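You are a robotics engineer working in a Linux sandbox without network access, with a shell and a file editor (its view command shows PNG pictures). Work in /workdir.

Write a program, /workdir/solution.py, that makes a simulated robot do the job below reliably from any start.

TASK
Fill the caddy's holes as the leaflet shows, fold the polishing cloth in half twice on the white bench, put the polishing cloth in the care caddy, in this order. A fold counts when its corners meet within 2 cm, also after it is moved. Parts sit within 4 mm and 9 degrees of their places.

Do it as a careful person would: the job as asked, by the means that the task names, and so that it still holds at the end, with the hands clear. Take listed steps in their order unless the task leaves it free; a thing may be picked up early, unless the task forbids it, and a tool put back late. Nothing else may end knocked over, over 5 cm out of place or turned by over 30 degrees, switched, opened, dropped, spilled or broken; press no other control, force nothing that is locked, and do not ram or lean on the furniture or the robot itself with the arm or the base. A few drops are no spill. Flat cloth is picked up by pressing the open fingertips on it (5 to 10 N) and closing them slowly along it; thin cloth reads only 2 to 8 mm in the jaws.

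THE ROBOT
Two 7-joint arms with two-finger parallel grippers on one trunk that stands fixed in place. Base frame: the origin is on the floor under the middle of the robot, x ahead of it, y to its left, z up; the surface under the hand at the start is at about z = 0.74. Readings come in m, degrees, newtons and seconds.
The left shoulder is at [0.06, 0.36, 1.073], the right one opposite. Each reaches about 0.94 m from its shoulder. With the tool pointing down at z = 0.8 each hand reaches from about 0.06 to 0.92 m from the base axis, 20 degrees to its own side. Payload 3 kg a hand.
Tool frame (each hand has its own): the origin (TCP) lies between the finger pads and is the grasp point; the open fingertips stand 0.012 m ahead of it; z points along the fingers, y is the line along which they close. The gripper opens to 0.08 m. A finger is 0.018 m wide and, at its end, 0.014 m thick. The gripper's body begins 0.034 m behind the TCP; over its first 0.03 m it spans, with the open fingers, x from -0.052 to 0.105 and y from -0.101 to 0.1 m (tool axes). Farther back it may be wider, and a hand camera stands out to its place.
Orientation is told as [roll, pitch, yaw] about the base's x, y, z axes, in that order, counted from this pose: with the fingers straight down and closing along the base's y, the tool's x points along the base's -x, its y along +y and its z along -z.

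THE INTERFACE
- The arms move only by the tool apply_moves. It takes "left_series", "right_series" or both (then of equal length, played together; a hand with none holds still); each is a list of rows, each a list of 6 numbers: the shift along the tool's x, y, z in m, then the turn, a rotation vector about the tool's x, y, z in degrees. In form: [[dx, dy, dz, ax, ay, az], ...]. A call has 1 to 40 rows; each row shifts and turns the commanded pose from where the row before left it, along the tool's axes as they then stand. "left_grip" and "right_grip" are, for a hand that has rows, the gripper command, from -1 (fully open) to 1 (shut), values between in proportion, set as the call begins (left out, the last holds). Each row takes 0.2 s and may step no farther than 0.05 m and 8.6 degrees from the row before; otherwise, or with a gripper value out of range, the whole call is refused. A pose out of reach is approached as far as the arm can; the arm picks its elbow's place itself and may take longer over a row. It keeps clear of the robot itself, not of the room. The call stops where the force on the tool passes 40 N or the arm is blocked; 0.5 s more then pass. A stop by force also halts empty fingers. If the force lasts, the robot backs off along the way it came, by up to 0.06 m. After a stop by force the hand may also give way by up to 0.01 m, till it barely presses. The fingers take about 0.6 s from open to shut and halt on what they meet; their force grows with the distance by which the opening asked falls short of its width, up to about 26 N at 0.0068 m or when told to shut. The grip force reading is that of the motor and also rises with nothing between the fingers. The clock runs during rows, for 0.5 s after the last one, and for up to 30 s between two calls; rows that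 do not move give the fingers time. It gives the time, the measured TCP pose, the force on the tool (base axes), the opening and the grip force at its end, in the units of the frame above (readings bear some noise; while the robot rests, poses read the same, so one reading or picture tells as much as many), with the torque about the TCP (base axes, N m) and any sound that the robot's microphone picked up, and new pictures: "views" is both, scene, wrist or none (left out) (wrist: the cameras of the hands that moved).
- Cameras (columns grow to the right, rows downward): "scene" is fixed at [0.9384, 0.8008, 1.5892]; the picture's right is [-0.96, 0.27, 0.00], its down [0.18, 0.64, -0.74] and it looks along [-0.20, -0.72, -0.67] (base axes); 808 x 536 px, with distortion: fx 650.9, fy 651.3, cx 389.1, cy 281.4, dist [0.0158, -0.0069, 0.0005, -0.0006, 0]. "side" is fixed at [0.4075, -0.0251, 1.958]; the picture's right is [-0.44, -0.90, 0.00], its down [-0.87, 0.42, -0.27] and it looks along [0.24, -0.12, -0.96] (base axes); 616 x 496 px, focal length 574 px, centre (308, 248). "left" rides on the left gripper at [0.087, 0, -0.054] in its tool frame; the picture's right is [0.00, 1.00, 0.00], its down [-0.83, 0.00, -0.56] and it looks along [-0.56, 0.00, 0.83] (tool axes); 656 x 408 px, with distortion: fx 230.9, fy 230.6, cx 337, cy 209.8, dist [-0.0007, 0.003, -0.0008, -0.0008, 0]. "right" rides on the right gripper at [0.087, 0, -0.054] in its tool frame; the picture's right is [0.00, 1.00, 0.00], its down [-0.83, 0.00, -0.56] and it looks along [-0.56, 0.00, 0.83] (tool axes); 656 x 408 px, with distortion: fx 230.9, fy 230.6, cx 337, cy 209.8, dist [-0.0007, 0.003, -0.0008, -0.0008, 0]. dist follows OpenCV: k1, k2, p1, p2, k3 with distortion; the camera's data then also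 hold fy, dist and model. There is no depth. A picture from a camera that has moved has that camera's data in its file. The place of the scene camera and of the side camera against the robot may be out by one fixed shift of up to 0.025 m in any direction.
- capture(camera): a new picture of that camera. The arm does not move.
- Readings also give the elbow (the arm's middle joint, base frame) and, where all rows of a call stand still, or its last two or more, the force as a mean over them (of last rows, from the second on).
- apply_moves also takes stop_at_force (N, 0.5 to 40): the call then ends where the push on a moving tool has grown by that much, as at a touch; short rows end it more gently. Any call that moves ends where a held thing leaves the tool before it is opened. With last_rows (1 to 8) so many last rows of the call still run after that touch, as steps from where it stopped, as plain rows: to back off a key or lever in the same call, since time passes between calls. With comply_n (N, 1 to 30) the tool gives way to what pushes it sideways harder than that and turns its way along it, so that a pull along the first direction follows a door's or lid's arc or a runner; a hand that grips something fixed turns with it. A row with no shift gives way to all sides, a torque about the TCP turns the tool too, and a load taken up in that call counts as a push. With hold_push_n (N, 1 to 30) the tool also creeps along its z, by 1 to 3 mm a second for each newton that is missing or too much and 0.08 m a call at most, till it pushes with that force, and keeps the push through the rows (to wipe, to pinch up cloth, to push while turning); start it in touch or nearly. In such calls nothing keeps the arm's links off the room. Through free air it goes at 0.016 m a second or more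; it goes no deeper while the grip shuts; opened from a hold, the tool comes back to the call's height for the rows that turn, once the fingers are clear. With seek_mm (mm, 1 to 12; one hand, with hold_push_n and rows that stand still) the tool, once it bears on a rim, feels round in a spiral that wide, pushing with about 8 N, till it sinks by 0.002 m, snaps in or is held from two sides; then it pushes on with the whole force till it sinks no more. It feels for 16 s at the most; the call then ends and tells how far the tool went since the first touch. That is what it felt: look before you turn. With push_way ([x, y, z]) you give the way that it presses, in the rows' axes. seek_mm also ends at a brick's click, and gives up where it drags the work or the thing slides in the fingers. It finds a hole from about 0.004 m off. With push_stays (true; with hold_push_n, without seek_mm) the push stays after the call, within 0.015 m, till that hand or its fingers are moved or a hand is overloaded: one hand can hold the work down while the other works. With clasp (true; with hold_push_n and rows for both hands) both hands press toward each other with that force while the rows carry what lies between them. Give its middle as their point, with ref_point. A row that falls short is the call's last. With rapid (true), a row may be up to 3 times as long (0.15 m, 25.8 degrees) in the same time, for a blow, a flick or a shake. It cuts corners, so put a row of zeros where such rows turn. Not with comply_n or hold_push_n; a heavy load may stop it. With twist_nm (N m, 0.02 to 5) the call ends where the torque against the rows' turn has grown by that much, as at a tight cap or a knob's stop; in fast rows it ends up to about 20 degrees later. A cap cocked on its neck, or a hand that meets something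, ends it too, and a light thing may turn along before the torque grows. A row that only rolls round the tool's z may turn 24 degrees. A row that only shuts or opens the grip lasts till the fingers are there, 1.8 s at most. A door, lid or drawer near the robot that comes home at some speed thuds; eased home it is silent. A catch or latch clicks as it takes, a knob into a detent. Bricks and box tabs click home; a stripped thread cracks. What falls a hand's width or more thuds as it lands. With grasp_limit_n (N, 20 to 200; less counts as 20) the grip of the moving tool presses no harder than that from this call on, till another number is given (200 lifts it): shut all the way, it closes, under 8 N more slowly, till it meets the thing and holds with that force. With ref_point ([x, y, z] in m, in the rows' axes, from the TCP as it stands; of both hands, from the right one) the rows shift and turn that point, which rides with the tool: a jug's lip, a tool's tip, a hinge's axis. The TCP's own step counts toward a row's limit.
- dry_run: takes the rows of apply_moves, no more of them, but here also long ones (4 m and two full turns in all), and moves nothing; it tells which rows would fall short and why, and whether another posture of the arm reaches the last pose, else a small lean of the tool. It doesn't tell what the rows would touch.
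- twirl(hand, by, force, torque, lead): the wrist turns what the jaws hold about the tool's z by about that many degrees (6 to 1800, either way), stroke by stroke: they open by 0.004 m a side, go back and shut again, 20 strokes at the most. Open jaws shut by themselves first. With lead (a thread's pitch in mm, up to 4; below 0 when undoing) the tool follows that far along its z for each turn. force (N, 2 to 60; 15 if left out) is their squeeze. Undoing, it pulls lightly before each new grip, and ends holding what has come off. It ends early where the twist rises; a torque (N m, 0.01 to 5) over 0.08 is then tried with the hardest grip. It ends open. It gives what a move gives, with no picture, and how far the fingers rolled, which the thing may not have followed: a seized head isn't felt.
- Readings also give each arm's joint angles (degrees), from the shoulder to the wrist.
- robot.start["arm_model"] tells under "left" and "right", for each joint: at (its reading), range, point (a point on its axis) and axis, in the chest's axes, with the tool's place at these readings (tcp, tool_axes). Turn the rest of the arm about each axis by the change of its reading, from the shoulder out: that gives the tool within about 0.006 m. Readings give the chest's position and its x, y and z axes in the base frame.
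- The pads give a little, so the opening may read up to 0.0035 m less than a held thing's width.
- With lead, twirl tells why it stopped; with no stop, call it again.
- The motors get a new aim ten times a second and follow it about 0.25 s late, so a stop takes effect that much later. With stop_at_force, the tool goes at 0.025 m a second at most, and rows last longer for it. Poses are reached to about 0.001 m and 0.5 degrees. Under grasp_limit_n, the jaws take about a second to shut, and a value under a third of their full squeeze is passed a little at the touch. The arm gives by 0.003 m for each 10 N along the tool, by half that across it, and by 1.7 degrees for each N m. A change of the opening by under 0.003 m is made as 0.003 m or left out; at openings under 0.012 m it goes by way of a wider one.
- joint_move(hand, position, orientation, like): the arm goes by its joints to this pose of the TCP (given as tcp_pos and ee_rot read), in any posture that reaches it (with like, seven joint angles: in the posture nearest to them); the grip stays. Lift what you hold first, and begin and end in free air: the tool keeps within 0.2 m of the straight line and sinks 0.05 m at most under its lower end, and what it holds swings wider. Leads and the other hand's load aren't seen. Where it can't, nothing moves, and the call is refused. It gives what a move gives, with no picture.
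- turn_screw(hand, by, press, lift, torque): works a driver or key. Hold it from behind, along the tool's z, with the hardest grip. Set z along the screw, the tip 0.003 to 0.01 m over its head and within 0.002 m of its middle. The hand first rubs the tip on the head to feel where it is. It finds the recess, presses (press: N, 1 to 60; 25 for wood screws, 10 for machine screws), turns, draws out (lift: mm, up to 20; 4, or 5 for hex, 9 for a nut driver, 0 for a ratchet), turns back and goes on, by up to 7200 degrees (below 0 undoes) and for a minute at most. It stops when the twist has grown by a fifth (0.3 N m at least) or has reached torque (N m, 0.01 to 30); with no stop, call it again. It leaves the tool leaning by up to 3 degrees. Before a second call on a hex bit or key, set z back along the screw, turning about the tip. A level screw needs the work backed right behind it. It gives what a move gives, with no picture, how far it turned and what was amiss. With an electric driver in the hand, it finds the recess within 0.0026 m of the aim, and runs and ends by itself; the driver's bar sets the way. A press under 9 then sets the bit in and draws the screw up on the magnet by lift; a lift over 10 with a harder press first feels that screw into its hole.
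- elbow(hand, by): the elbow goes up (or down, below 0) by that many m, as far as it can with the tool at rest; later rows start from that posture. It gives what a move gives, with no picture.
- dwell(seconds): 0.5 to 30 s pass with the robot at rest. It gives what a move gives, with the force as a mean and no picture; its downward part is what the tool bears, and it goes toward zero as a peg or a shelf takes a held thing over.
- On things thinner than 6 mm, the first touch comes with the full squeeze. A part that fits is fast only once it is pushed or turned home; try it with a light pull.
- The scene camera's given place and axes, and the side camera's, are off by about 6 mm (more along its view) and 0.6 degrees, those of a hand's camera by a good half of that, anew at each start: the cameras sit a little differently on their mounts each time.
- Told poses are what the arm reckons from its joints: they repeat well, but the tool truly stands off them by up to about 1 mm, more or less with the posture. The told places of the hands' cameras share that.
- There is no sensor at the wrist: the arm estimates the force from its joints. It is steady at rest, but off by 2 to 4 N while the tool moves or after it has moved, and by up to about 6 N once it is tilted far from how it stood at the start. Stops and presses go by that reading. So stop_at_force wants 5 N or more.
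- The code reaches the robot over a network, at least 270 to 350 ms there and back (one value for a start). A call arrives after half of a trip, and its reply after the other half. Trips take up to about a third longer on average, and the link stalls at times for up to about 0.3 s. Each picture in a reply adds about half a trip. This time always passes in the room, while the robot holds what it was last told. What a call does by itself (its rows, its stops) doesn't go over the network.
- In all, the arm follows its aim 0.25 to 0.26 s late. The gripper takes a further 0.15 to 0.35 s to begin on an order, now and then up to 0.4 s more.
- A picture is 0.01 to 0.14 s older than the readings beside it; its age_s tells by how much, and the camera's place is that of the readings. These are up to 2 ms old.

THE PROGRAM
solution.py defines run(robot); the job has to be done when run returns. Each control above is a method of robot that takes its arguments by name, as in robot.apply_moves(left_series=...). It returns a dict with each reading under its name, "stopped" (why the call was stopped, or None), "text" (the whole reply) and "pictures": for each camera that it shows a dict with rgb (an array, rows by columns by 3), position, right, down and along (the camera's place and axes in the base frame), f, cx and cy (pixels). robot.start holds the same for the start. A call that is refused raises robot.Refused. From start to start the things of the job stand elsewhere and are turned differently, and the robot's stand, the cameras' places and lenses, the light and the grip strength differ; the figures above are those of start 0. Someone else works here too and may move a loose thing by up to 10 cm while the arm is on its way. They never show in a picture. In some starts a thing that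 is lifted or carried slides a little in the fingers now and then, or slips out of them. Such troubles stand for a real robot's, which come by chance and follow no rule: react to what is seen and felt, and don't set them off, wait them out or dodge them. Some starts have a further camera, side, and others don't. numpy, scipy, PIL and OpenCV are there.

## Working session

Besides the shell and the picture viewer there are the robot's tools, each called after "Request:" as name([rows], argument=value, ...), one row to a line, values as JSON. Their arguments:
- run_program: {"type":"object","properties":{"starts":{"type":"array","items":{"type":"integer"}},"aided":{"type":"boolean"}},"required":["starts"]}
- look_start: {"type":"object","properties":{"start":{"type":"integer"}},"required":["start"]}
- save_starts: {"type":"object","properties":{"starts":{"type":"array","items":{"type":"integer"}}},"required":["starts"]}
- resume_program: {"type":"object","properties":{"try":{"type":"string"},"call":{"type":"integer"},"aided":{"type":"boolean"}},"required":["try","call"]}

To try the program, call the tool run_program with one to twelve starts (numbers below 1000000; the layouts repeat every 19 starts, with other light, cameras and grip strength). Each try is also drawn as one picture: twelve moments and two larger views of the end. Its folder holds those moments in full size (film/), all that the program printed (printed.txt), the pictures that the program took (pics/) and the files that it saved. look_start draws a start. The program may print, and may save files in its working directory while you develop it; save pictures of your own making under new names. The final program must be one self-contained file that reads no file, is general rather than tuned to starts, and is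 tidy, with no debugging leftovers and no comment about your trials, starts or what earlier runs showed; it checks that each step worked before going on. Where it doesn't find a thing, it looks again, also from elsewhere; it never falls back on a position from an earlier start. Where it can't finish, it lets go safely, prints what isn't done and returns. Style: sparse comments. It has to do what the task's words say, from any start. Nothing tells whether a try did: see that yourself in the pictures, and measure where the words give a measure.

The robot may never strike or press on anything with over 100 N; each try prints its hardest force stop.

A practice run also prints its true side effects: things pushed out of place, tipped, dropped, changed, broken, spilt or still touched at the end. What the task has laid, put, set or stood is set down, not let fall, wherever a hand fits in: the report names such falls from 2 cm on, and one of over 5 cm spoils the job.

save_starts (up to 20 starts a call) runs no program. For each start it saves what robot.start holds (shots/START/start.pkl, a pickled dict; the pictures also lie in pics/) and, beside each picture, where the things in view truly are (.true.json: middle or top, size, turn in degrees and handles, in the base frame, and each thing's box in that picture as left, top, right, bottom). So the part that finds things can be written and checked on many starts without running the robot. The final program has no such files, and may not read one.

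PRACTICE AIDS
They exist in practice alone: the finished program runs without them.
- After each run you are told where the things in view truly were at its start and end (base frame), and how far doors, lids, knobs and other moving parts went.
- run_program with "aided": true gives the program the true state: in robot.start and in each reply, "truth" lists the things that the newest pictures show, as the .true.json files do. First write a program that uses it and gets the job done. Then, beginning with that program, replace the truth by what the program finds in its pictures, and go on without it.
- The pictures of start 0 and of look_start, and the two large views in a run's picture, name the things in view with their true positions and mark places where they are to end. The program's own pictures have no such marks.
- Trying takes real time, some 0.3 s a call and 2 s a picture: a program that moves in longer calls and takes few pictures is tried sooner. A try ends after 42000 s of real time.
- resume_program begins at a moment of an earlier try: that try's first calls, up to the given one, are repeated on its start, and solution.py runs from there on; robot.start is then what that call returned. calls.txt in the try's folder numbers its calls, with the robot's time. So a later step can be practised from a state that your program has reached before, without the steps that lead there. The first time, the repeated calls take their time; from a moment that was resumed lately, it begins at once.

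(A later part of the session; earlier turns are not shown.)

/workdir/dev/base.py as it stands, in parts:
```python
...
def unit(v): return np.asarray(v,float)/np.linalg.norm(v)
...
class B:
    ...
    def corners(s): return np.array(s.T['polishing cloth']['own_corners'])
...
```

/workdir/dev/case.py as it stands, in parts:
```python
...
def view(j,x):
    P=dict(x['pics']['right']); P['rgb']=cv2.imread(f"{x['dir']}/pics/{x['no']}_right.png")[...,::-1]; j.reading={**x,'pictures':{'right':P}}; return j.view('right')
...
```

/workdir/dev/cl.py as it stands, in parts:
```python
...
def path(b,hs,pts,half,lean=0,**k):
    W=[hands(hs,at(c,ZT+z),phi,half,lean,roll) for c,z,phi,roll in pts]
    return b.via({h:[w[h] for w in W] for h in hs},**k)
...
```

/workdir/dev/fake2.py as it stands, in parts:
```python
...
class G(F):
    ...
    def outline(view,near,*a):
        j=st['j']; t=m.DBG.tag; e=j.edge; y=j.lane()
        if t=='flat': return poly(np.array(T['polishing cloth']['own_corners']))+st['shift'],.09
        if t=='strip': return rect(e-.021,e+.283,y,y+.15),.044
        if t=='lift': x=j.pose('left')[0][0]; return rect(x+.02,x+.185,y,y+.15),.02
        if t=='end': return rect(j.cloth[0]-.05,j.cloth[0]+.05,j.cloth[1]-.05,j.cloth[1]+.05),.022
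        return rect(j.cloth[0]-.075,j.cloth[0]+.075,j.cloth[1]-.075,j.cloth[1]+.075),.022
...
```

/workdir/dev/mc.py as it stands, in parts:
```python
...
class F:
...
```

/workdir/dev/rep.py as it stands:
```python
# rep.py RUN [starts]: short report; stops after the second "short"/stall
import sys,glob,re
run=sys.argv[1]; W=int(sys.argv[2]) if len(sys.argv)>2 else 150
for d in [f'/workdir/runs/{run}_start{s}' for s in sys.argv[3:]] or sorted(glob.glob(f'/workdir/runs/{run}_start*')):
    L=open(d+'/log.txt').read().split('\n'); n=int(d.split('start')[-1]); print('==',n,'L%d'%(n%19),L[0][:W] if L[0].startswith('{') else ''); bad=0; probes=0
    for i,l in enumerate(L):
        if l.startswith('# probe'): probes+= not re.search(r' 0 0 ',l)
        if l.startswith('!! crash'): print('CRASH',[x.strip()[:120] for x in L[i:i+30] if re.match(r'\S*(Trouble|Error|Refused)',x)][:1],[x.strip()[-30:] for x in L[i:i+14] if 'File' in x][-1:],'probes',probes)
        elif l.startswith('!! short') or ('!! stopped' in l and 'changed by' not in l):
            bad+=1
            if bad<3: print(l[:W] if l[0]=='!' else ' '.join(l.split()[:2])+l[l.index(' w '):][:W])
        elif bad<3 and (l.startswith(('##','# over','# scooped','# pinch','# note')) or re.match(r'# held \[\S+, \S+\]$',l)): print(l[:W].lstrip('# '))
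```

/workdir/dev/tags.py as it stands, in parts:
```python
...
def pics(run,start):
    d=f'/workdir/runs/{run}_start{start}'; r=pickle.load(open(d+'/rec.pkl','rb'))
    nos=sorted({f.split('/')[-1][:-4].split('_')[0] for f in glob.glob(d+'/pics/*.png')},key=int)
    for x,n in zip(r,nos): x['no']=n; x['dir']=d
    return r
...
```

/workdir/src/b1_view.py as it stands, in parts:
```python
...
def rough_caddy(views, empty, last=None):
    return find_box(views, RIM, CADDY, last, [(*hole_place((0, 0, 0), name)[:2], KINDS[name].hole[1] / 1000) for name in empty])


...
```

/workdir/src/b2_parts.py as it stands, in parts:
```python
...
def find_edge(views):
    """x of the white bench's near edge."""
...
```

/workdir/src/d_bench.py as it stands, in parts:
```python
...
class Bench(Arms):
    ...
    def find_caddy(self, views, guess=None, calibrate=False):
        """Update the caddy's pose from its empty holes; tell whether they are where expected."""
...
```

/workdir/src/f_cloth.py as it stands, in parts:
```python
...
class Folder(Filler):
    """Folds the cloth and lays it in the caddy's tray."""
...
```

Request:
run_program(starts=[1520,1522,1523,1524,1527,1529,1531,1532,1534,1535,1536,1537], aided=true)

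```text
start 1520: the program ran to its end; ended at 614 s after 212 calls; force stops 0; side effects: care cloth on the floor; picture: runs/031_start1520/film.png
truly, at the start (base frame, m): care caddy middle [0.638, -0.278, 0.758], turned -7.0 degrees; polish bottle middle [0.828, -0.116, 0.798], turned 39.0 degrees; oil bottle middle [0.828, -0.025, 0.791], turned 158.0 degrees; yellow wax crayon middle [0.697, -0.075, 0.776], turned 56.0 degrees; touch-up marker middle [0.55, -0.072, 0.794], turned -99.0 degrees; red wax crayon middle [0.752, -0.045, 0.776], turned -83.0 degrees; stencil brush middle [0.633, -0.085, 0.797], turned -99.0 degrees; polishing cloth middle [0.68, 0.175, 0.74], its own corners [[0.505, 0.312, 0.741], [0.543, 0.012, 0.741], [0.845, 0.044, 0.741], [0.807, 0.343, 0.741]], 100% lying open; white bench top [0.81, -0.015, 0.74], turned -90.0 degrees; care caddy top [0.635, -0.307, 0.746], turned -7.0 degrees; marker holder middle [0.571, -0.075, 0.75], turned -99.0 degrees
truly, at the end (base frame, m): care caddy middle [0.638, -0.278, 0.758], turned -7.0 degrees; polish bottle middle [0.551, -0.164, 0.806], turned 33.0 degrees; oil bottle middle [0.605, -0.17, 0.799], turned -86.0 degrees; yellow wax crayon middle [0.759, -0.189, 0.784], turned 94.0 degrees; touch-up marker middle [0.648, -0.175, 0.796], turned -53.0 degrees; red wax crayon middle [0.72, -0.184, 0.784], turned 104.0 degrees; stencil brush middle [0.683, -0.179, 0.799], turned -174.0 degrees; polishing cloth middle [0.49, 0.055, 0.017], its own corners [[0.507, 0.158, 0.001], [0.481, 0.057, 0.001], [0.438, 0.009, 0.009], [0.608, 0.093, 0.003]], 25% lying open; white bench top [0.81, -0.015, 0.74], turned -90.0 degrees; care caddy top [0.635, -0.307, 0.746],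 turned -7.0 degrees
Stopped: the cloth was not found. Not done: put the cloth in the caddy.

start 1522: the program ran to its end; ended at 457 s after 168 calls; force stops 0; side effects: none; picture: runs/031_start1522/film.png
truly, at the start (base frame, m): care caddy middle [0.567, -0.26, 0.758], turned -89.0 degrees; polish bottle middle [0.743, -0.12, 0.798], turned 4.0 degrees; oil bottle middle [0.77, -0.23, 0.791], turned -113.0 degrees; yellow wax crayon middle [0.679, -0.069, 0.776], turned 134.0 degrees; touch-up marker middle [0.481, -0.066, 0.794], turned -85.0 degrees; red wax crayon middle [0.474, -0.003, 0.776], turned -168.0 degrees; stencil brush middle [0.565, -0.058, 0.797], turned -85.0 degrees; polishing cloth middle [0.579, 0.198, 0.74], its own corners [[0.429, 0.361, 0.741], [0.417, 0.059, 0.741], [0.72, 0.041, 0.741], [0.732, 0.343, 0.741]], 100% lying open; white bench top [0.71, -0.015, 0.74], turned -90.0 degrees; care caddy top [0.537, -0.26, 0.746], turned -89.0 degrees; marker holder middle [0.502, -0.064, 0.75], turned -85.0 degrees; care kit leaflet middle [0.903, 0.028, 0.873], turned -94.0 degrees
truly, at the end (base frame, m): care caddy middle [0.567, -0.26, 0.758], turned -89.0 degrees; polish bottle middle [0.67, -0.158, 0.806], turned -13.0 degrees; oil bottle middle [0.67, -0.214, 0.799], turned -60.0 degrees; yellow wax crayon middle [0.671, -0.365, 0.784], turned 139.0 degrees; touch-up marker middle [0.67, -0.256, 0.796], turned -60.0 degrees; red wax crayon middle [0.669, -0.328, 0.784], turned 164.0 degrees; stencil brush middle [0.67, -0.293, 0.799], turned -59.0 degrees; polishing cloth middle [0.528, -0.258, 0.749], its own corners [[0.598, -0.18, 0.747], [0.604, -0.187, 0.748], [0.599, -0.19, 0.75], [0.59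, -0.188, 0.747]], 27% lying open; white bench top [0.71, -0.015, 0.74], turned -90.0 degrees; care caddy top [0.537, -0.26, 0.746], turned -89.0 degrees; leg foot middle [0.75, 0.62, 0.773], turned -90.0 degrees; leg foot middle [0.75, 0.71, 0.773], turned -90.0 degrees

start 1523: the program ran to its end; ended at 464 s after 172 calls; force stops 0; side effects: none; picture: runs/031_start1523/film.png
truly, at the start (base frame, m): care caddy middle [0.673, -0.27, 0.758], turned -90.0 degrees; polish bottle middle [0.735, -0.087, 0.798], turned 60.0 degrees; oil bottle middle [0.805, -0.095, 0.791], turned 52.0 degrees; yellow wax crayon middle [0.765, 0.021, 0.776], turned -28.0 degrees; touch-up marker middle [0.569, -0.063, 0.794], turned -78.0 degrees; red wax crayon middle [0.45, 0.027, 0.776], turned -152.0 degrees; stencil brush middle [0.652, -0.046, 0.797], turned -78.0 degrees; polishing cloth middle [0.628, 0.252, 0.74], its own corners [[0.484, 0.421, 0.741], [0.461, 0.119, 0.741], [0.763, 0.09, 0.741], [0.786, 0.391, 0.741]], 100% lying open; white bench top [0.76, 0.035, 0.74], turned -90.0 degrees; care caddy top [0.643, -0.27, 0.746], turned -90.0 degrees; marker holder middle [0.59, -0.059, 0.75], turned -78.0 degrees
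truly, at the end (base frame, m): care caddy middle [0.673, -0.269, 0.758], turned -90.0 degrees; polish bottle middle [0.774, -0.17, 0.806], turned 33.0 degrees; oil bottle middle [0.776, -0.224, 0.799], turned 174.0 degrees; yellow wax crayon middle [0.777, -0.378, 0.784], turned -17.0 degrees; touch-up marker middle [0.775, -0.266, 0.796], turned -51.0 degrees; red wax crayon middle [0.776, -0.338, 0.784], turned -154.0 degrees; stencil brush middle [0.775, -0.302, 0.799], turned -50.0 degrees; polishing cloth middle [0.638, -0.254, 0.752], its own corners [[0.705, -0.173, 0.747], [0.707, -0.181, 0.751], [0.704, -0.183, 0.754], [0.695, -0.179, 0.747]], 24% lying open; white bench top [0.76, 0.035, 0.74], turned -90.0 degrees; care caddy top [0.643, -0.269, 0.746], turned -90.0 degrees

start 1524: the program ran to its end; ended at 491 s after 177 calls; force stops 0; side effects: none; picture: runs/031_start1524/film.png
truly, at the start (base frame, m): care caddy middle [0.667, -0.408, 0.758], turned -79.0 degrees; polish bottle middle [0.798, -0.17, 0.798], turned 131.0 degrees; oil bottle middle [0.729, -0.186, 0.791], turned -92.0 degrees; yellow wax crayon middle [0.49, -0.123, 0.776], turned 145.0 degrees; touch-up marker middle [0.587, -0.194, 0.794], turned -100.0 degrees; red wax crayon middle [0.573, -0.129, 0.776], turned -161.0 degrees; stencil brush middle [0.67, -0.209, 0.797], turned -100.0 degrees; polishing cloth middle [0.68, 0.073, 0.74], its own corners [[0.531, 0.237, 0.741], [0.517, -0.065, 0.741], [0.82, -0.084, 0.741], [0.833, 0.217, 0.741]], 100% lying open; white bench top [0.81, -0.115, 0.74], turned -90.0 degrees; care caddy top [0.638, -0.414, 0.746], turned -79.0 degrees; marker holder middle [0.608, -0.198, 0.75], turned -100.0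 degrees
truly, at the end (base frame, m): care caddy middle [0.667, -0.408, 0.758], turned -79.0 degrees; polish bottle middle [0.748, -0.29, 0.806], turned 101.0 degrees; oil bottle middle [0.76, -0.346, 0.799], turned -116.0 degrees; yellow wax crayon middle [0.788, -0.494, 0.784], turned 166.0 degrees; touch-up marker middle [0.767, -0.388, 0.796], turned -121.0 degrees; red wax crayon middle [0.78, -0.457, 0.784], turned -173.0 degrees; stencil brush middle [0.774, -0.423, 0.799], turned -89.0 degrees; polishing cloth middle [0.626, -0.41, 0.749], its own corners [[0.685, -0.32, 0.747], [0.686, -0.328, 0.749], [0.68, -0.33, 0.75], [0.682, -0.33, 0.747]], 27% lying open; white bench top [0.81, -0.115, 0.74], turned -90.0 degrees; care caddy top [0.638, -0.414, 0.746], turned -79.0 degrees; marker holder middle [0.608, -0.198, 0.75], turned -100.0 degrees

start 1527: the program ran to its end; ended at 456 s after 164 calls; force stops 0; side effects: none; picture: runs/031_start1527/film.png
truly, at the start (base frame, m): care caddy middle [0.661, -0.372, 0.758], turned 84.0 degrees; polish bottle middle [0.88, -0.255, 0.798], turned 144.0 degrees; oil bottle middle [0.804, -0.138, 0.791], turned 165.0 degrees; yellow wax crayon middle [0.605, -0.071, 0.776], turned -74.0 degrees; touch-up marker middle [0.578, -0.158, 0.794], turned -96.0 degrees; red wax crayon middle [0.504, -0.078, 0.776], turned 168.0 degrees; stencil brush middle [0.662, -0.166, 0.797], turned -96.0 degrees; polishing cloth middle [0.691, 0.116, 0.74], its own corners [[0.513, 0.248, 0.741], [0.558, -0.05, 0.741], [0.859, -0.012, 0.741], [0.814, 0.287, 0.741]], 100% lying open; white bench top [0.81, -0.065, 0.74], turned -90.0 degrees; care caddy top [0.69, -0.375, 0.746], turned 84.0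 degrees; marker holder middle [0.599, -0.16, 0.75], turned -96.0 degrees
truly, at the end (base frame, m): care caddy middle [0.661, -0.372, 0.758], turned 84.0 degrees; polish bottle middle [0.549, -0.458, 0.806], turned 165.0 degrees; oil bottle middle [0.553, -0.403, 0.799], turned 114.0 degrees; yellow wax crayon middle [0.571, -0.254, 0.784], turned -90.0 degrees; touch-up marker middle [0.559, -0.362, 0.796], turned -117.0 degrees; red wax crayon middle [0.565, -0.291, 0.784], turned 144.0 degrees; stencil brush middle [0.563, -0.327, 0.799], turned -101.0 degrees; polishing cloth middle [0.695, -0.379, 0.749], its own corners [[0.614, -0.453, 0.747], [0.615, -0.446, 0.748], [0.622, -0.445, 0.749], [0.629, -0.445, 0.747]], 27% lying open; white bench top [0.81, -0.065, 0.74], turned -90.0 degrees; care caddy top [0.69, -0.375, 0.746], turned 84.0 degrees

start 1529: the program ran to its end; ended at 458 s after 166 calls; force stops 0; side effects: none; picture: runs/031_start1529/film.png
truly, at the start (base frame, m): care caddy middle [0.601, -0.373, 0.758], turned 4.0 degrees; polish bottle middle [0.801, -0.081, 0.798], turned -130.0 degrees; oil bottle middle [0.8, -0.24, 0.791], turned -90.0 degrees; yellow wax crayon middle [0.447, -0.034, 0.776], turned -164.0 degrees; touch-up marker middle [0.523, -0.111, 0.794], turned -106.0 degrees; red wax crayon middle [0.666, -0.098, 0.776], turned 88.0 degrees; stencil brush middle [0.603, -0.135, 0.797], turned -106.0 degrees; polishing cloth middle [0.628, 0.166, 0.74], its own corners [[0.452, 0.301, 0.741], [0.493, 0.001, 0.741], [0.794, 0.036, 0.741], [0.753, 0.335, 0.741]], 100% lying open; white bench top [0.76, -0.065, 0.74], turned -90.0 degrees; care caddy top [0.603, -0.403, 0.746], turned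 4.0 degrees; marker holder middle [0.543, -0.117, 0.75], turned -106.0 degrees
truly, at the end (base frame, m): care caddy middle [0.601, -0.373, 0.758], turned 4.0 degrees; polish bottle middle [0.497, -0.277, 0.806], turned -160.0 degrees; oil bottle middle [0.549, -0.274, 0.799], turned -180.0 degrees; yellow wax crayon middle [0.702, -0.263, 0.784], turned -137.0 degrees; touch-up marker middle [0.592, -0.271, 0.796], turned -125.0 degrees; red wax crayon middle [0.665, -0.265, 0.784], turned 114.0 degrees; stencil brush middle [0.628, -0.268, 0.799], turned -79.0 degrees; polishing cloth middle [0.599, -0.408, 0.749], its own corners [[0.517, -0.341, 0.747], [0.525, -0.337, 0.749], [0.526, -0.34, 0.75], [0.525, -0.35, 0.747]], 27% lying open; white bench top [0.76, -0.065, 0.74], turned -90.0 degrees; care caddy top [0.603, -0.403, 0.746], turned 4.0 degrees; leg foot middle [0.8, 0.57, 0.773], turned -90.0 degrees

start 1531: the program ran to its end; ended at 602 s after 206 calls; force stops 0; side effects: care cloth on the floor; picture: runs/031_start1531/film.png
truly, at the start (base frame, m): care caddy middle [0.601, -0.304, 0.758], turned 61.0 degrees; polish bottle middle [0.65, -0.037, 0.798], turned 97.0 degrees; oil bottle middle [0.759, -0.04, 0.791], turned 121.0 degrees; yellow wax crayon middle [0.749, 0.025, 0.776], turned -169.0 degrees; touch-up marker middle [0.447, -0.072, 0.794], turned -91.0 degrees; red wax crayon middle [0.592, -0.094, 0.776], turned -167.0 degrees; stencil brush middle [0.531, -0.073, 0.797], turned -91.0 degrees; polishing cloth middle [0.576, 0.149, 0.74], its own corners [[0.41, 0.296, 0.741], [0.429, -0.006, 0.741], [0.732, 0.007, 0.741], [0.714, 0.309, 0.741]], 100% lying open; white bench top [0.71, -0.015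, 0.74], turned -90.0 degrees; care caddy top [0.627, -0.318, 0.746], turned 61.0 degrees; marker holder middle [0.468, -0.072, 0.75], turned -91.0 degrees
truly, at the end (base frame, m): care caddy middle [0.601, -0.304, 0.758], turned 61.0 degrees; polish bottle middle [0.464, -0.339, 0.806], turned 71.0 degrees; oil bottle middle [0.491, -0.293, 0.799], turned 66.0 degrees; yellow wax crayon middle [0.564, -0.159, 0.784], turned 122.0 degrees; touch-up marker middle [0.511, -0.255, 0.796], turned -65.0 degrees; red wax crayon middle [0.546, -0.192, 0.784], turned -163.0 degrees; stencil brush middle [0.529, -0.225, 0.799], turned -67.0 degrees; polishing cloth middle [0.396, 0.028, 0.012], its own corners [[0.377, 0.108, 0.001], [0.365, -0.012, 0.0], [0.328, -0.066, 0.001], [0.537, 0.086, 0.002]], 37% lying open; white bench top [0.71, -0.015, 0.74], turned -90.0 degrees; care caddy top [0.627, -0.318, 0.746], turned 61.0 degrees; leg foot middle [0.75, 0.62, 0.773], turned -90.0 degrees; leg foot middle [0.75, 0.71, 0.773], turned -90.0 degrees
Stopped: the cloth was not found. Not done: put the cloth in the caddy.

start 1532: the program ran to its end; ended at 594 s after 227 calls; force stops 0; side effects: none; picture: runs/031_start1532/film.png
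truly, at the start (base frame, m): care caddy middle [0.47, -0.315, 0.758], turned -92.0 degrees; polish bottle middle [0.659, -0.123, 0.798], turned 7.0 degrees; oil bottle middle [0.596, -0.125, 0.791], turned -52.0 degrees; yellow wax crayon middle [0.331, -0.103, 0.776], turned 123.0 degrees; touch-up marker middle [0.438, -0.139, 0.794], turned -86.0 degrees; red wax crayon middle [0.39, -0.075, 0.776], turned -10.0 degrees; stencil brush middle [0.522, -0.133, 0.797], turned -86.0 degrees; polishing cloth middle [0.502, 0.105, 0.74], its own corners [[0.347, 0.263, 0.741], [0.344, -0.039, 0.741], [0.648, -0.047, 0.741], [0.65, 0.255, 0.741]], 100% lying open; white bench top [0.66, -0.065, 0.74], turned -90.0 degrees; care caddy top [0.441, -0.314, 0.746], turned -92.0 degrees; marker holder middle [0.459, -0.137, 0.75], turned -86.0 degrees; care kit leaflet middle [0.86, -0.177, 0.873], turned -80.0 degrees
truly, at the end (base frame, m): care caddy middle [0.47, -0.315, 0.758], turned -92.0 degrees; polish bottle middle [0.576, -0.22, 0.806], turned -20.0 degrees; oil bottle middle [0.573, -0.274, 0.799], turned -76.0 degrees; yellow wax crayon middle [0.57, -0.427, 0.784], turned 71.0 degrees; touch-up marker middle [0.572, -0.315, 0.796], turned -62.0 degrees; red wax crayon middle [0.571, -0.389, 0.784], turned -63.0 degrees; stencil brush middle [0.571, -0.351, 0.799], turned -81.0 degrees; polishing cloth middle [0.445, -0.316, 0.756], its own corners [[0.378, -0.389, 0.747], [0.375, -0.379, 0.748], [0.386, -0.382, 0.751], [0.384, -0.379, 0.747]], 21% lying open; white bench top [0.66, -0.065, 0.74], turned -90.0 degrees; care caddy top [0.441, -0.314, 0.746], turned -92.0 degrees; leg foot middle [0.7, 0.57, 0.773], turned -90.0 degrees; leg foot middle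 [0.7, 0.66, 0.773], turned -90.0 degrees; leg foot middle [0.79, 0.57, 0.773], turned -90.0 degrees; leg tube middle [0.65, 0.742, 0.784], turned -90.0 degrees; foot holder middle [0.745, 0.615, 0.751], turned -90.0 degrees; leg foot middle [0.79, 0.66, 0.773], turned -90.0 degrees

start 1534: the program ran to its end; ended at 440 s after 160 calls; force stops 0; side effects: none; picture: runs/031_start1534/film.png
truly, at the start (base frame, m): care caddy middle [0.636, -0.254, 0.758], turned -95.0 degrees; polish bottle middle [0.824, -0.193, 0.798], turned -179.0 degrees; oil bottle middle [0.699, -0.065, 0.791], turned -149.0 degrees; yellow wax crayon middle [0.592, 0.023, 0.777], turned 25.0 degrees; touch-up marker middle [0.546, -0.069, 0.794], turned -80.0 degrees; red wax crayon middle [0.841, -0.065, 0.776], turned 27.0 degrees; stencil brush middle [0.629, -0.055, 0.797], turned -80.0 degrees; polishing cloth middle [0.676, 0.149, 0.74], its own corners [[0.51, 0.296, 0.741], [0.529, -0.006, 0.741], [0.832, 0.007, 0.741], [0.813, 0.309, 0.741]], 100% lying open; white bench top [0.81, -0.015, 0.74], turned -90.0 degrees; care caddy top [0.607, -0.252, 0.746], turned -95.0 degrees; marker holder middle [0.567, -0.066, 0.75], turned -80.0 degrees
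truly, at the end (base frame, m): care caddy middle [0.636, -0.254, 0.758], turned -95.0 degrees; polish bottle middle [0.747, -0.164, 0.806], turned 124.0 degrees; oil bottle middle [0.741, -0.22, 0.799], turned -172.0 degrees; yellow wax crayon middle [0.728, -0.371, 0.784], turned 48.0 degrees; touch-up marker middle [0.738, -0.261, 0.796], turned -52.0 degrees; red wax crayon middle [0.731, -0.332, 0.784], turned 108.0 degrees; stencil brush middle [0.734, -0.296, 0.799], turned -62.0 degrees; polishing cloth middle [0.61, -0.254, 0.749], its own corners [[0.531, -0.325, 0.747], [0.532, -0.319, 0.748], [0.537, -0.319, 0.75], [0.538, -0.316, 0.747]], 27% lying open; white bench top [0.81, -0.015, 0.74], turned -90.0 degrees; care caddy top [0.607, -0.252, 0.746], turned -95.0 degrees

start 1535: the program ran to its end; ended at 438 s after 158 calls; force stops 0; side effects: none; picture: runs/031_start1535/film.png
truly, at the start (base frame, m): care caddy middle [0.543, -0.198, 0.758], turned -91.0 degrees; polish bottle middle [0.727, -0.121, 0.798], turned 41.0 degrees; oil bottle middle [0.698, 0.069, 0.791], turned -158.0 degrees; yellow wax crayon middle [0.565, 0.069, 0.776], turned 110.0 degrees; touch-up marker middle [0.552, -0.02, 0.794], turned -94.0 degrees; red wax crayon middle [0.462, 0.052, 0.776], turned 53.0 degrees; stencil brush middle [0.636, -0.026, 0.797], turned -94.0 degrees; polishing cloth middle [0.576, 0.249, 0.74], its own corners [[0.41, 0.396, 0.741], [0.429, 0.094, 0.741], [0.732, 0.107, 0.741], [0.714, 0.409, 0.741]], 100% lying open; white bench top [0.71, 0.085, 0.74], turned -90.0 degrees; care caddy top [0.513, -0.198, 0.746], turned -91.0 degrees; marker holder middle [0.573, -0.022, 0.75], turned -94.0 degrees
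truly, at the end (base frame, m): care caddy middle [0.543, -0.198, 0.758], turned -91.0 degrees; polish bottle middle [0.646, -0.099, 0.806], turned 14.0 degrees; oil bottle middle [0.645, -0.155, 0.799], turned -103.0 degrees; yellow wax crayon middle [0.644, -0.306, 0.784], turned 134.0 degrees; touch-up marker middle [0.644, -0.197, 0.796], turned -23.0 degrees; red wax crayon middle [0.645, -0.27, 0.784], turned -3.0 degrees; stencil brush middle [0.645, -0.234, 0.799], turned 118.0 degrees; polishing cloth middle [0.516, -0.2, 0.752], its own corners [[0.447, -0.28, 0.747], [0.444, -0.27, 0.749], [0.45, -0.269, 0.75], [0.451, -0.266, 0.747]], 25% lying open; white bench top [0.71, 0.085, 0.74], turned -90.0 degrees; care caddy top [0.513, -0.198, 0.746], turned -91.0 degrees; leg foot middle [0.75, 0.72, 0.773], turned -90.0 degrees

start 1536: the program ran to its end; ended at 492 s after 174 calls; force stops 0; side effects: none; picture: runs/031_start1536/film.png
truly, at the start (base frame, m): care caddy middle [0.69, -0.203, 0.758], turned 99.0 degrees; polish bottle middle [0.804, 0.055, 0.798], turned 53.0 degrees; oil bottle middle [0.88, 0.03, 0.791], turned -42.0 degrees; yellow wax crayon middle [0.777, -0.018, 0.776], turned 133.0 degrees; touch-up marker middle [0.6, 0.017, 0.794], turned -75.0 degrees; red wax crayon middle [0.738, 0.076, 0.776], turned 124.0 degrees; stencil brush middle [0.682, 0.038, 0.797], turned -75.0 degrees; polishing cloth middle [0.726, 0.249, 0.74], its own corners [[0.56, 0.396, 0.741], [0.579, 0.094, 0.741], [0.882, 0.107, 0.741], [0.864, 0.409, 0.741]], 100% lying open; white bench top [0.86, 0.085, 0.74], turned -90.0 degrees; care caddy top [0.719, -0.199, 0.746], turned 99.0 degrees; marker holder middle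 [0.621, 0.022, 0.75], turned -75.0 degrees
truly, at the end (base frame, m): care caddy middle [0.69, -0.203, 0.758], turned 99.0 degrees; polish bottle middle [0.604, -0.315, 0.806], turned 68.0 degrees; oil bottle middle [0.596, -0.263, 0.799], turned -156.0 degrees; yellow wax crayon middle [0.572, -0.112, 0.784], turned 3.0 degrees; touch-up marker middle [0.589, -0.22, 0.796], turned -116.0 degrees; red wax crayon middle [0.577, -0.15, 0.784], turned 72.0 degrees; stencil brush middle [0.583, -0.186, 0.799], turned -80.0 degrees; polishing cloth middle [0.717, -0.195, 0.749], its own corners [[0.779, -0.107, 0.748], [0.78, -0.114, 0.748], [0.773, -0.116, 0.75], [0.773, -0.117, 0.747]], 27% lying open; white bench top [0.86, 0.085, 0.74], turned -90.0 degrees; care caddy top [0.719, -0.199, 0.746], turned 99.0 degrees

start 1537: the program ran to its end; ended at 433 s after 164 calls; force stops 0; side effects: none; picture: runs/031_start1537/film.png
truly, at the start (base frame, m): care caddy middle [0.549, -0.25, 0.758], turned -171.0 degrees; polish bottle middle [0.754, -0.079, 0.798], turned 81.0 degrees; oil bottle middle [0.726, 0.022, 0.791], turned -164.0 degrees; yellow wax crayon middle [0.4, -0.05, 0.776], turned -149.0 degrees; touch-up marker middle [0.518, 0.018, 0.794], turned -93.0 degrees; red wax crayon middle [0.658, -0.06, 0.776], turned 20.0 degrees; stencil brush middle [0.602, 0.013, 0.797], turned -93.0 degrees; polishing cloth middle [0.577, 0.24, 0.74], its own corners [[0.419, 0.395, 0.741], [0.422, 0.093, 0.741], [0.726, 0.091, 0.741], [0.722, 0.392, 0.741]], 100% lying open; white bench top [0.71, 0.035, 0.74], turned -90.0 degrees; care caddy top [0.544, -0.221, 0.746], turned -171.0 degrees; marker holder middle [0.539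, 0.017, 0.75], turned -93.0 degrees; care kit leaflet middle [0.911, 0.058, 0.873], turned -92.0 degrees
truly, at the end (base frame, m): care caddy middle [0.549, -0.25, 0.758], turned -171.0 degrees; polish bottle middle [0.663, -0.335, 0.806], turned 51.0 degrees; oil bottle middle [0.608, -0.343, 0.799], turned -142.0 degrees; yellow wax crayon middle [0.459, -0.369, 0.784], turned -131.0 degrees; touch-up marker middle [0.568, -0.351, 0.796], turned -71.0 degrees; red wax crayon middle [0.495, -0.362, 0.784], turned -67.0 degrees; stencil brush middle [0.531, -0.356, 0.799], turned -69.0 degrees; polishing cloth middle [0.544, -0.222, 0.749], its own corners [[0.453, -0.166, 0.747], [0.462, -0.161, 0.749], [0.463, -0.165, 0.75], [0.463, -0.17, 0.747]], 27% lying open; white bench top [0.71, 0.035, 0.74], turned -90.0 degrees; care caddy top [0.544, -0.221, 0.746], turned -171.0 degrees; leg foot middle [0.75, 0.67, 0.773], turned -90.0 degrees
```

```bash
cd /workdir; python dev/f2.py 031; for s in 1520 1531 1532; do python dev/rep.py 031 130 $s | awk '/^square|^==/{f=1} /^flat/{f=0} f' | sed -e 's/ 0\.[0-9]* D/ D/'; done;  for s in 1522 1523 1524 1527 1529 1534 1535 1536 1537; do echo "= $s" $(python dev/rep.py 031 130 $s | grep -E '^(edge|scooped \[...\]|END)' | sed -e 's/ 0\.[0-9]* D/ D/' -e 's/\]\] 0\.7.* D/]] D/' ); done
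```

```text
031_start1527 L7 true [7, 13] seen [14.8, 14.8] n[-6 -7] f[-12 -9] w['[2.4, 2.0]'] sc[10 8] pull 0.0 li[9 8] [-195 2] sq c1-c0[-2 -7] c2-c3[4 -2] c0[9 8] top 0.758 D12 17
031_start1523 L3 true [9, 15] seen [15.7, 15.7] n[-6 -9] f[-9 -8] w['[3.1, 2.0]'] sc[6 8] pull 0.0 li[8 7] [-192 0] sq c1-c0[-1 -4] c2-c3[5 -2] c0[8 7] top 0.757 D11 13
031_start1529 L9 true [10, 17] seen [16.5, 16.5] n[-7 -9] f[-12 -8] w['[2.1, 2.1]'] sc[10 8] pull 0.0 li[10 8] [-196 4] sq c1-c0[2 -6] c2-c3[11 -2] c0[10 9] top 0.759 D13 13
031_start1535 L15 true [10, 18] seen [17.8, 16.8] n[-8 -9] f[-11 -8] w['[2.3, 2.3]'] sc[3 14] pull 0.0 li[2 15] [-187 -10] sq c1-c0[-1 -5] c2-c3[-3 5] c0[3 15] top 0.76 D15 15
031_start1520 L0 true [11, 19] seen [17.8, 19.8] n[-8 -12] f[-11 -8] w['[2.2, 2.2]'] sc[4 12] pull 0.0 li[3 13] [-183 -7] sq c1-c0[4 -4] c2-c3[3 4] c0[4 13] top 0.761 D14 
031_start1522 L2 true [11, 19] seen [18.8, 19.8] n[-8 -12] f[-12 -9] w['[2.2, 2.2]'] sc[10 9] pull 0.0 li[10 9] [-195 -1] sq c1-c0[7 -4] c2-c3[11 -6] c0[9 8] top 0.761 D17 14
031_start1524 L4 true [11, 16] seen [15.8, 18.8] n[-5 -5] f[-8 -9] w['[2.2, 2.2]'] sc[6 9] pull 0.0 li[6 10] [-192 -1] sq c1-c0[-2 -4] c2-c3[2 3] c0[6 10] top 0.757 D12 12
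031_start1531 L11 true [12, 16] seen [15.8, 17.8] n[-4 -8] f[-9 -9] w['[2.2, 2.2]'] sc[7 9] pull 0.0 li[6 10] [-191 0] sq c1-c0[1 -4] c2-c3[5 1] c0[6 10] top 0.758 D12 
031_start1534 L14 true [12, 19] seen [18.8, 19.8] n[-7 -8] f[-11 -7] w['[2.2, 2.2]'] sc[6 11] pull 0.0 li[6 11] [-188 -5] sq c1-c0[-2 -3] c2-c3[0 3] c0[5 11] top 0.758 D12 11
031_start1537 L17 true [12, 16] seen [15.8, 18.8] n[-4 -5] f[-8 -9] w['[2.2, 2.2]'] sc[6 9] pull 0.0 li[6 9] [-190 -1] sq c1-c0[4 -7] c2-c3[7 0] c0[6 9] top 0.758 D11 11
031_start1536 L16 true [13, 17] seen [15.3, 13.3] n[-4 -6] f[-8 -10] w['[2.1, 2.1]'] sc[6 10] pull 0.075 li[6 10] [-202 -4] sq c1-c0[1 -4] c2-c3[5 3] c0[7 11] top 0.759 D13 12
031_start1532 L12 true [14, 21] seen [20.0, 21.0] n[-7 -11] f[-10 -8] w['[2.2, 2.2]'] sc[-4 18] pull 0.0 li[-4 17] [-173 -9] sq c1-c0[-4 -6] c2-c3[-13 6] c0[-3 17] top 0.761 D17 12
== 1520 L0 {}
carry red w 0.0 175.4 J [41, 46, -17, 85, -27, 43, 90] !! stopped in row 5 (right hand): the held thing left the tool; the commanded pose i
square [[4,13,1],[8,9,1],[3,4,3],[0,0,0]] 0.761 D 14
edge 21.0 skew -0.3 [[-26,47,-10],[-24,49,-6],[-19,45,-2],[-14,43,-5]] 0.761 D 14
edge 24.0 skew -0.8 [[-29,48,-13],[-28,50,-9],[-24,46,-4],[-18,44,-8]] 0.761 D 13
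scooped [2.9]
!! short scoop [([-4.3, -1.6, -12.0], 1)]
edge 22.4 skew -1.2 [[-25,45,-26],[-27,48,-21],[-26,43,-17],[-19,40,-17]] 0.761 D 12
edge 17.6 skew -2.1 [[-21,41,-40],[-23,44,-37],[-26,38,-33],[-9,36,-33]] 0.76 D 17
edge 11.3 skew 0.3 [[-12,42,-70],[-14,43,-68],[-18,34,-68],[-2,38,-58]] 0.761 D 19
CRASH ['<run_path>.Trouble: the cloth was not found'] ['n.py", line 1301, in see_cloth'] probes 0
clock 613.7
== 1531 L11 {}
square [[6,10,1],[7,6,2],[5,1,3],[0,0,0]] 0.758 D 12
edge 21.6 skew -0.3 [[-28,51,-7],[-25,51,-3],[-22,48,0],[-18,45,-7]] 0.757 D 12
edge 23.3 skew -1.5 [[-28,50,-10],[-27,50,-5],[-25,47,-2],[-20,44,-8]] 0.757 D 10
scooped [3.0]
!! short scoop [([-2.8, -1.6, -9.0], 1)]
edge 21.4 skew -1.9 [[-27,47,-19],[-27,47,-14],[-27,43,-13],[-20,39,-15]] 0.757 D 11
edge 17.9 skew -2.6 [[-22,44,-32],[-26,44,-28],[-26,40,-26],[-10,35,-31]] 0.759 D 19
edge 14.0 skew -0.8 [[-16,50,-49],[-19,49,-46],[-23,43,-46],[-8,41,-43]] 0.76 D 15
edge 13.2 skew 0.0 [[-12,41,-89],[-16,38,-89],[-20,30,-90],[-1,37,-75]] 0.765 D 25
CRASH ['<run_path>.Trouble: the cloth was not found'] ['n.py", line 1301, in see_cloth'] probes 0
clock 602.3
== 1532 L12 {}
square [[-3,17,0],[-7,11,1],[-13,6,3],[0,0,0]] 0.761 D 17
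edge 18.0 skew -5.2 [[-18,49,-2],[-13,44,0],[-12,34,2],[-1,50,-1]] 0.761 D 20
edge 18.1 skew -5.6 [[-18,49,-2],[-13,44,0],[-13,34,2],[-1,50,-1]] 0.761 D 20
edge 17.1 skew -6.1 [[-18,49,-2],[-13,44,0],[-13,34,2],[-1,50,-1]] 0.761 D 20
edge 17.3 skew -6.5 [[-18,49,-2],[-13,44,0],[-13,35,2],[-1,50,-1]] 0.761 D 19
edge 20.1 skew -8.0 [[-19,48,-3],[-14,44,-1],[-15,34,1],[-2,48,-1]] 0.761 D 19
edge 20.1 skew -8.4 [[-19,48,-3],[-14,44,-1],[-15,34,1],[-2,48,-1]] 0.761 D 19
edge 20.1 skew -8.4 [[-19,48,-3],[-14,44,-1],[-15,34,1],[-2,48,-1]] 0.761 D 19
edge 20.1 skew -8.4 [[-19,48,-3],[-14,44,-1],[-15,34,1],[-2,48,-1]] 0.761 D 19
edge 20.0 skew -8.6 [[-19,48,-3],[-14,44,-1],[-15,34,1],[-2,48,-1]] 0.761 D 19
edge 20.3 skew -8.4 [[-19,47,-3],[-14,43,-1],[-15,33,1],[-2,47,-1]] 0.761 D 19
scooped [3.5]
scooped4 [[-7,48,20],[-6,42,21],[-4,33,24],[-8,45,3]] 0.771 D 25
hung [[0,4,309],[2,8,306],[10,9,308],[0,0,291]] 1.056 D 22
down [[-11,15,35],[-10,18,32],[-2,19,34],[0,0,15]] 0.785 D 27
END [-68.8, -79.5] [61.7, 79.0] -180 [[-6,-10,6],[-9,0,7],[2,-3,10],[0,0,6]] 0.781 D 12
clock 593.7
= 1522 edge 21.6 skew -1.7 [[-26,44,-6],[-24,49,-2],[-15,46,0],[-18,34,-7]] D 17 edge 23.7 skew -2.1 [[-28,45,-8],[-26,50,-4],[-18,48,-1],[-20,36,-8]] D 16 scooped [3.2] END [-89.2, -75.0] [65.3, 81.1] 0 [[8,8,6],[14,1,7],[9,-2,9],[0,0,6]] D 14
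= 1523 edge 22.1 skew -0.5 [[-26,50,-7],[-23,48,-3],[-19,46,-1],[-19,42,-8]] D 11 edge 23.3 skew -1.5 [[-28,51,-13],[-26,49,-8],[-23,46,-5],[-21,42,-12]] D 11 scooped [5.8] END [-85.4, -62.4] [62.8, 93.4] 0 [[10,6,6],[12,-2,10],[9,-4,13],[0,0,6]] D 13
= 1524 edge 21.5 skew -2.9 [[-24,49,-7],[-22,47,-3],[-22,42,-3],[-15,43,-5]] D 11 edge 22.9 skew -4.4 [[-24,49,-10],[-22,46,-5],[-23,41,-5],[-15,42,-8]] D 12 scooped [3.5] END [-91.2, -74.9] [61.3, 82.1] 0 [[3,10,6],[4,2,8],[-2,0,9],[0,0,6]] D 12
= 1527 edge 21.5 skew -0.7 [[-28,52,-6],[-22,50,-1],[-19,47,1],[-19,43,-7]] D 13 edge 23.4 skew -0.3 [[-30,52,-12],[-25,50,-5],[-23,47,-4],[-22,43,-11]] D 12 scooped [3.6] END [-85.5, -77.5] [74.3, 83.9] 0 [[-15,-8,6],[-14,-1,7],[-7,0,8],[0,0,6]] D 17
= 1529 edge 21.5 skew -0.3 [[-26,47,-6],[-22,48,-1],[-17,48,1],[-18,37,-7]] D 14 edge 24.1 skew -1.8 [[-30,48,-10],[-26,50,-5],[-21,49,-3],[-21,38,-9]] D 14 scooped [3.3] END [-85.5, -73.9] [69.7, 80.3] 0 [[-8,9,6],[0,13,8],[1,10,9],[0,0,6]] D 13
= 1534 edge 21.6 skew -1.1 [[-25,49,-9],[-23,46,-4],[-19,43,-2],[-14,44,-6]] D 12 edge 24.3 skew -1.5 [[-28,49,-13],[-27,46,-8],[-23,43,-4],[-18,43,-9]] D 12 scooped [3.4] END [-80.5, -75.9] [72.2, 79.5] -180 [[-7,-9,6],[-6,-3,7],[-1,-3,9],[0,0,6]] D 11
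= 1535 edge 21.4 skew -1.8 [[-25,49,-7],[-22,48,-3],[-17,43,-1],[-11,47,-3]] D 15 edge 22.6 skew -2.7 [[-26,49,-12],[-24,48,-8],[-21,43,-4],[-14,47,-6]] D 14 scooped [3.9] END [-78.3, -76.1] [71.0, 82.9] -180 [[-4,-14,6],[-7,-4,8],[-1,-3,9],[0,0,6]] D 15
= 1536 edge 22.3 skew 1.0 [[-28,51,-11],[-26,50,-6],[-24,47,-3],[-18,44,-9]] D 12 edge 23.1 skew 0.1 [[-29,53,-15],[-28,52,-11],[-26,48,-8],[-20,46,-11]] D 12 scooped [3.4] END [-81.6, -73.1] [72.0, 79.1] -180 [[6,10,7],[7,3,7],[0,1,9],[0,0,6]] D 12
= 1537 edge 22.2 skew 0.4 [[-28,50,-7],[-23,50,-2],[-22,48,-1],[-19,44,-7]] D 11 edge 24.1 skew -1.2 [[-30,50,-10],[-25,51,-4],[-24,48,-3],[-22,45,-9]] D 9 scooped [3.2] END [-81.8, -76.7] [74.4, 80.5] -180 [[-10,4,6],[-1,9,8],[0,5,9],[0,0,6]] D 11
```

```bash
cd /workdir && awk '/## square/{f=1} f' runs/031_start1520/log.txt | sed -e 's/J \[.*\]//' | cut -c1-130 | sed -n '14,42p'; echo; awk '/## square/{f=1} f' runs/031_start1532/log.txt | grep -E 'drag|##' | cut -c1-150 | sed -n '1,14p'
```

```text
  edge r [0.5094, 0.1062, 0.9505] [-0.2, 20.1, 90.0] F [-0.4, -1.0, 0.3] w 0.08 428.0   
## edge 24.0 skew -0.8 [[-29,48,-13],[-28,50,-9],[-24,46,-4],[-18,44,-8]] 0.761 0.28 D 13
  ready r [0.5001, -0.12, 1.0001] [0.0, 0.0, 89.8] F [-1.0, 0.9, 0.0] w 0.08 431.0   
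  ready r [0.4995, -0.1203, 1.0003] [0.2, 0.1, 90.3] F [-0.9, 0.6, 0.7] w 0.08 432.6   
  to scoop r [0.4583, 0.1102, 0.7483] [-25.3, -0.1, 89.6] F [-1.2, 0.5, 0.1] w 0.08 437.6   
  scoop r [0.4857, 0.1101, 0.7718] [-25.2, -0.1, 90.2] F [-1.0, 1.5, 0.1] w 0.08 440.7   
  scoop r [0.4776, 0.1095, 0.7693] [-24.8, 0.2, 90.1] F [-0.4, 1.4, -0.1] w 0.0621 442.1   
  scoop r [0.4686, 0.1097, 0.764] [-24.8, 0.2, 89.7] F [0.9, 0.5, 0.1] w 0.0442 443.5   
  scoop r [0.4617, 0.109, 0.7611] [-25.2, -0.1, 90.1] F [-0.1, 1.0, 0.7] w 0.0259 444.9   
  scoop r [0.4617, 0.1091, 0.7611] [-25.2, -0.1, 90.1] F [-0.2, 1.0, 0.6] w 0.0131 446.3   
  scoop r [0.4626, 0.1098, 0.7643] [-25.6, -0.2, 90.1] F [1.8, 0.6, 6.6] w 0.0029 448.1   
  scoop r [0.4626, 0.1098, 0.7643] [-25.6, -0.2, 90.1] F [1.9, 0.7, 6.6] w 0.0029 449.1   
# scooped [2.9]
  scoop r [0.4501, 0.1093, 0.7584] [-25.4, -0.2, 90.1] F [3.5, 1.1, 15.1] w 0.0045 451.0   
  scoop r [0.4518, 0.1102, 0.7653] [-25.8, -0.3, 90.1] F [-0.5, 0.7, -0.1] w 0.0198 454.5   
  scoop r [0.426, 0.1079, 0.759] [-16.3, 0.3, 90.0] F [-0.8, 0.2, 0.2] w 0.0198 456.1   
!! short scoop [([-4.3, -1.6, -12.0], 1)]
  scoop r [0.5234, 0.1087, 0.9132] [0.1, -0.2, 89.9] F [-0.4, -0.1, -0.7] w 0.08 459.3   
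  edge r [0.5114, 0.1063, 0.9492] [-0.1, 19.9, 89.9] F [-1.2, 0.8, 0.1] w 0.08 461.5   
## edge 22.4 skew -1.2 [[-25,45,-26],[-27,48,-21],[-26,43,-17],[-19,40,-17]] 0.761 0.26 D 12
  drag r [0.4892, 0.0814, 0.8013] [0.3, -0.1, 179.1] F [0.6, 0.2, -0.9] w 0.08 465.7   
  drag r [0.4895, 0.0827, 0.762] [0.0, 0.2, 178.5] F [-1.2, 0.3, 0.1] w 0.08 466.9   
  drag r [0.4901, 0.0831, 0.7548] [-0.1, 0.2, 178.5] F [-2.2, -0.1, 5.9] w 0.08 468.7   
  drag r [0.4809, 0.0829, 0.7548] [0.0, 0.0, 178.9] F [-0.4, 0.1, 4.8] w 0.08 469.9   
  drag r [0.4801, 0.0825, 0.8329] [0.0, 0.0, 178.9] F [-0.4, 1.4, -1.5] w 0.08 471.7   
  edge r [0.5012, 0.1059, 0.9494] [0.0, 20.1, 90.1] F [-1.1, 1.7, 1.3] w 0.08 475.7   
## edge 17.6 skew -2.1 [[-21,41,-40],[-23,44,-37],[-26,38,-33],[-9,36,-33]] 0.76 0.24 D 17
  drag r [0.4867, 0.0865, 0.8009] [-0.2, -0.3, 177.5] F [0.6, 1.1, 0.5] w 0.08 479.9   
  drag r [0.4869, 0.0856, 0.7621] [0.2, 0.1, 178.0] F [-0.4, 1.8, -0.2] w 0.08 481.1   

## square [[-3,17,0],[-7,11,1],[-13,6,3],[0,0,0]] 0.761 0.26 D 17
  drag r [0.477, 0.0553, 0.801] [0.2, 0.1, 91.0] F [-0.7, 0.3, 3.0] w 0.0799 391.4 J [-14, 60, 62, 113, -68, 56, -6]  
  drag r [0.4774, 0.0539, 0.7614] [-0.1, -0.3, 90.4] F [0.3, 0.0, 2.0] w 0.0799 392.6 J [-11, 63, 58, 111, -71, 52, -5]  
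  drag r [0.4775, 0.0539, 0.7581] [-0.1, -0.3, 90.5] F [-0.1, -0.1, 1.7] w 0.0799 394.5 J [-11, 63, 58, 111, -71, 52, -5]  
  drag r [0.3287, 0.0348, 0.7554] [-0.1, 0.2, 179.8] F [1.6, 0.5, 4.9] w 0.0799 402.8 J [-14, 58, 61, 132, -81, 48, -73]  
  drag r [0.3289, 0.0341, 0.8343] [-0.1, 0.2, 179.8] F [0.4, 0.2, 1.5] w 0.0799 404.4 J [-22, 52, 73, 136, -70, 53, -78]  
## edge 18.0 skew -5.2 [[-18,49,-2],[-13,44,0],[-12,34,2],[-1,50,-1]] 0.761 0.27 D 20
  drag r [0.3324, 0.0363, 0.8017] [0.0, 0.1, 174.8] F [0.9, -0.6, 1.7] w 0.0799 412.8 J [-18, 53, 67, 134, -74, 50, -72]  
  drag r [0.332, 0.0361, 0.7612] [0.0, 0.1, 174.8] F [0.3, 0.8, 3.2] w 0.0799 414.2 J [-13, 56, 61, 132, -79, 48, -70]  
  drag r [0.3319, 0.0357, 0.7595] [0.0, 0.1, 174.8] F [0.0, 0.2, 2.7] w 0.0799 416.1 J [-13, 56, 60, 132, -79, 47, -69]  
  drag r [0.3234, 0.0354, 0.7583] [0.0, 0.1, 174.8] F [0.9, -0.2, 1.8] w 0.0799 417.3 J [-12, 56, 60, 132, -80, 47, -68]  
  drag r [0.3235, 0.0354, 0.8382] [-0.1, 0.1, 174.8] F [-0.7, 0.4, 1.6] w 0.0799 419.0 J [-21, 50, 73, 136, -69, 52, -73]  
## edge 18.1 skew -5.6 [[-18,49,-2],[-13,44,0],[-13,34,2],[-1,50,-1]] 0.761 0.27 D 20
  drag r [0.332, 0.0351, 0.801] [0.0, -0.3, 174.2] F [-1.5, 1.0, 2.4] w 0.0799 427.4 J [-17, 52, 66, 134, -72, 49, -72]  
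```

```bash
cd /workdir && cat > dev/far.py <<'E'
import sys,glob; sys.path.insert(0,'/workdir/dev')
from case import *
m.L=lambda *a:None
for run in sys.argv[1:]:
  for d in sorted(glob.glob(f'/workdir/runs/{run}_start*')):
    s=d.split('start')[-1]; r=pics(run,s); j=m.Folder(F(int(s))); V=[view(j,x) for x in r[:6]]; j.find_caddy(V,m.rough_caddy(V,m.KINDS),True); e=m.find_edge(V); et=r[0]['truth']['white benchT']['top'][0]-.35; out=[]
    for x in r:
        if x['tag'] in('square','edge','strip') and 'right' in x['pics']:
            v=view(j,x); T=x['truth']['polishing cloth']; C=np.array(T['own_corners']); b,a=m.outline(v,np.array(T['centre']))
            if a<.005: continue
            c=m.corners(b,0)
            if x['tag']=='strip': continue
            if x['tag']=='square':
                u=m.unit(c[3]-c[0]); n=np.cross(m.Z,u); q=(b-(c[0]+c[3])/2); band=abs(q@u-.0)<.02; out.append('size %.0f'%(np.ptp(q[band]@n)*1000)); continue
            y=(c[0,1]+c[1,1])/2; band=abs(b[:,1]-y-.0)<.02; b2=abs(b[:,1]-y-.03)<.008
            out.append('seen %.0f on %.0f true %.0f/%.0f'%((e-b[b2,0].min())*1000,(b[band,0].max()-e)*1000,np.hypot(et-C[0,0],C[0,2]-.741)*1000,np.hypot(et-C[3,0],C[3,2]-.741)*1000))
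    print(s,' | '.join(out[:5]))
E
python dev/far.py 031 030
```

```text
1520 size 151 | seen 21 on 129 true 27/14 | seen 24 on 125 true 30/18 | seen 22 on 117 true 35/24 | seen 17 on 105 true 44/33
1522 size 149 | seen 22 on 129 true 25/17 | seen 23 on 126 true 27/19
1523 size 148 | seen 22 on 125 true 26/19 | seen 24 on 121 true 30/23
1524 size 148 | seen 21 on 127 true 23/14 | seen 23 on 124 true 24/15
1527 size 150 | seen 21 on 129 true 26/18 | seen 23 on 124 true 30/22
1529 size 149 | seen 22 on 129 true 25/18 | seen 24 on 124 true 30/22
1531 size 149 | seen 22 on 128 true 27/17 | seen 23 on 124 true 28/19 | seen 22 on 116 true 31/23 | seen 18 on 108 true 37/31
1532 size 150 | seen 18 on 133 true 17/0 | seen 18 on 133 true 17/0 | seen 18 on 133 true 17/0 | seen 18 on 133 true 17/0
1534 size 150 | seen 22 on 127 true 25/14 | seen 25 on 123 true 30/19
1535 size 151 | seen 22 on 130 true 24/9 | seen 22 on 127 true 26/13
1536 size 149 | seen 22 on 129 true 29/19 | seen 23 on 126 true 31/21
1537 size 149 | seen 22 on 127 true 27/18 | seen 24 on 124 true 29/22
1330 size 158 | seen 25 on 136 true 22/5 | seen 20 on 141 true 16/1 | seen 21 on 141 true 16/1 | seen 21 on 139 true 15/0
1331 size 150 | seen 20 on 133 true 23/9
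1333 size 153 | seen 21 on 132 true 24/9
1335 size 151 | seen 20 on 132 true 24/11
1336 size 150 | seen 18 on 135 true 23/9
1338 size 148 | seen 19 on 133 true 24/15
1340 size 150 | seen 22 on 129 true 27/16
1342 size 159 | size 159
1343 size 149 | seen 17 on 133 true 22/13 | seen 19 on 130 true 24/15
1345 size 149 | seen 20 on 132 true 22/9
1346 size 149 | seen 20 on 132 true 26/19
1348 size 148 | seen 17 on 134 true 23/13 | seen 20 on 129 true 28/18
```

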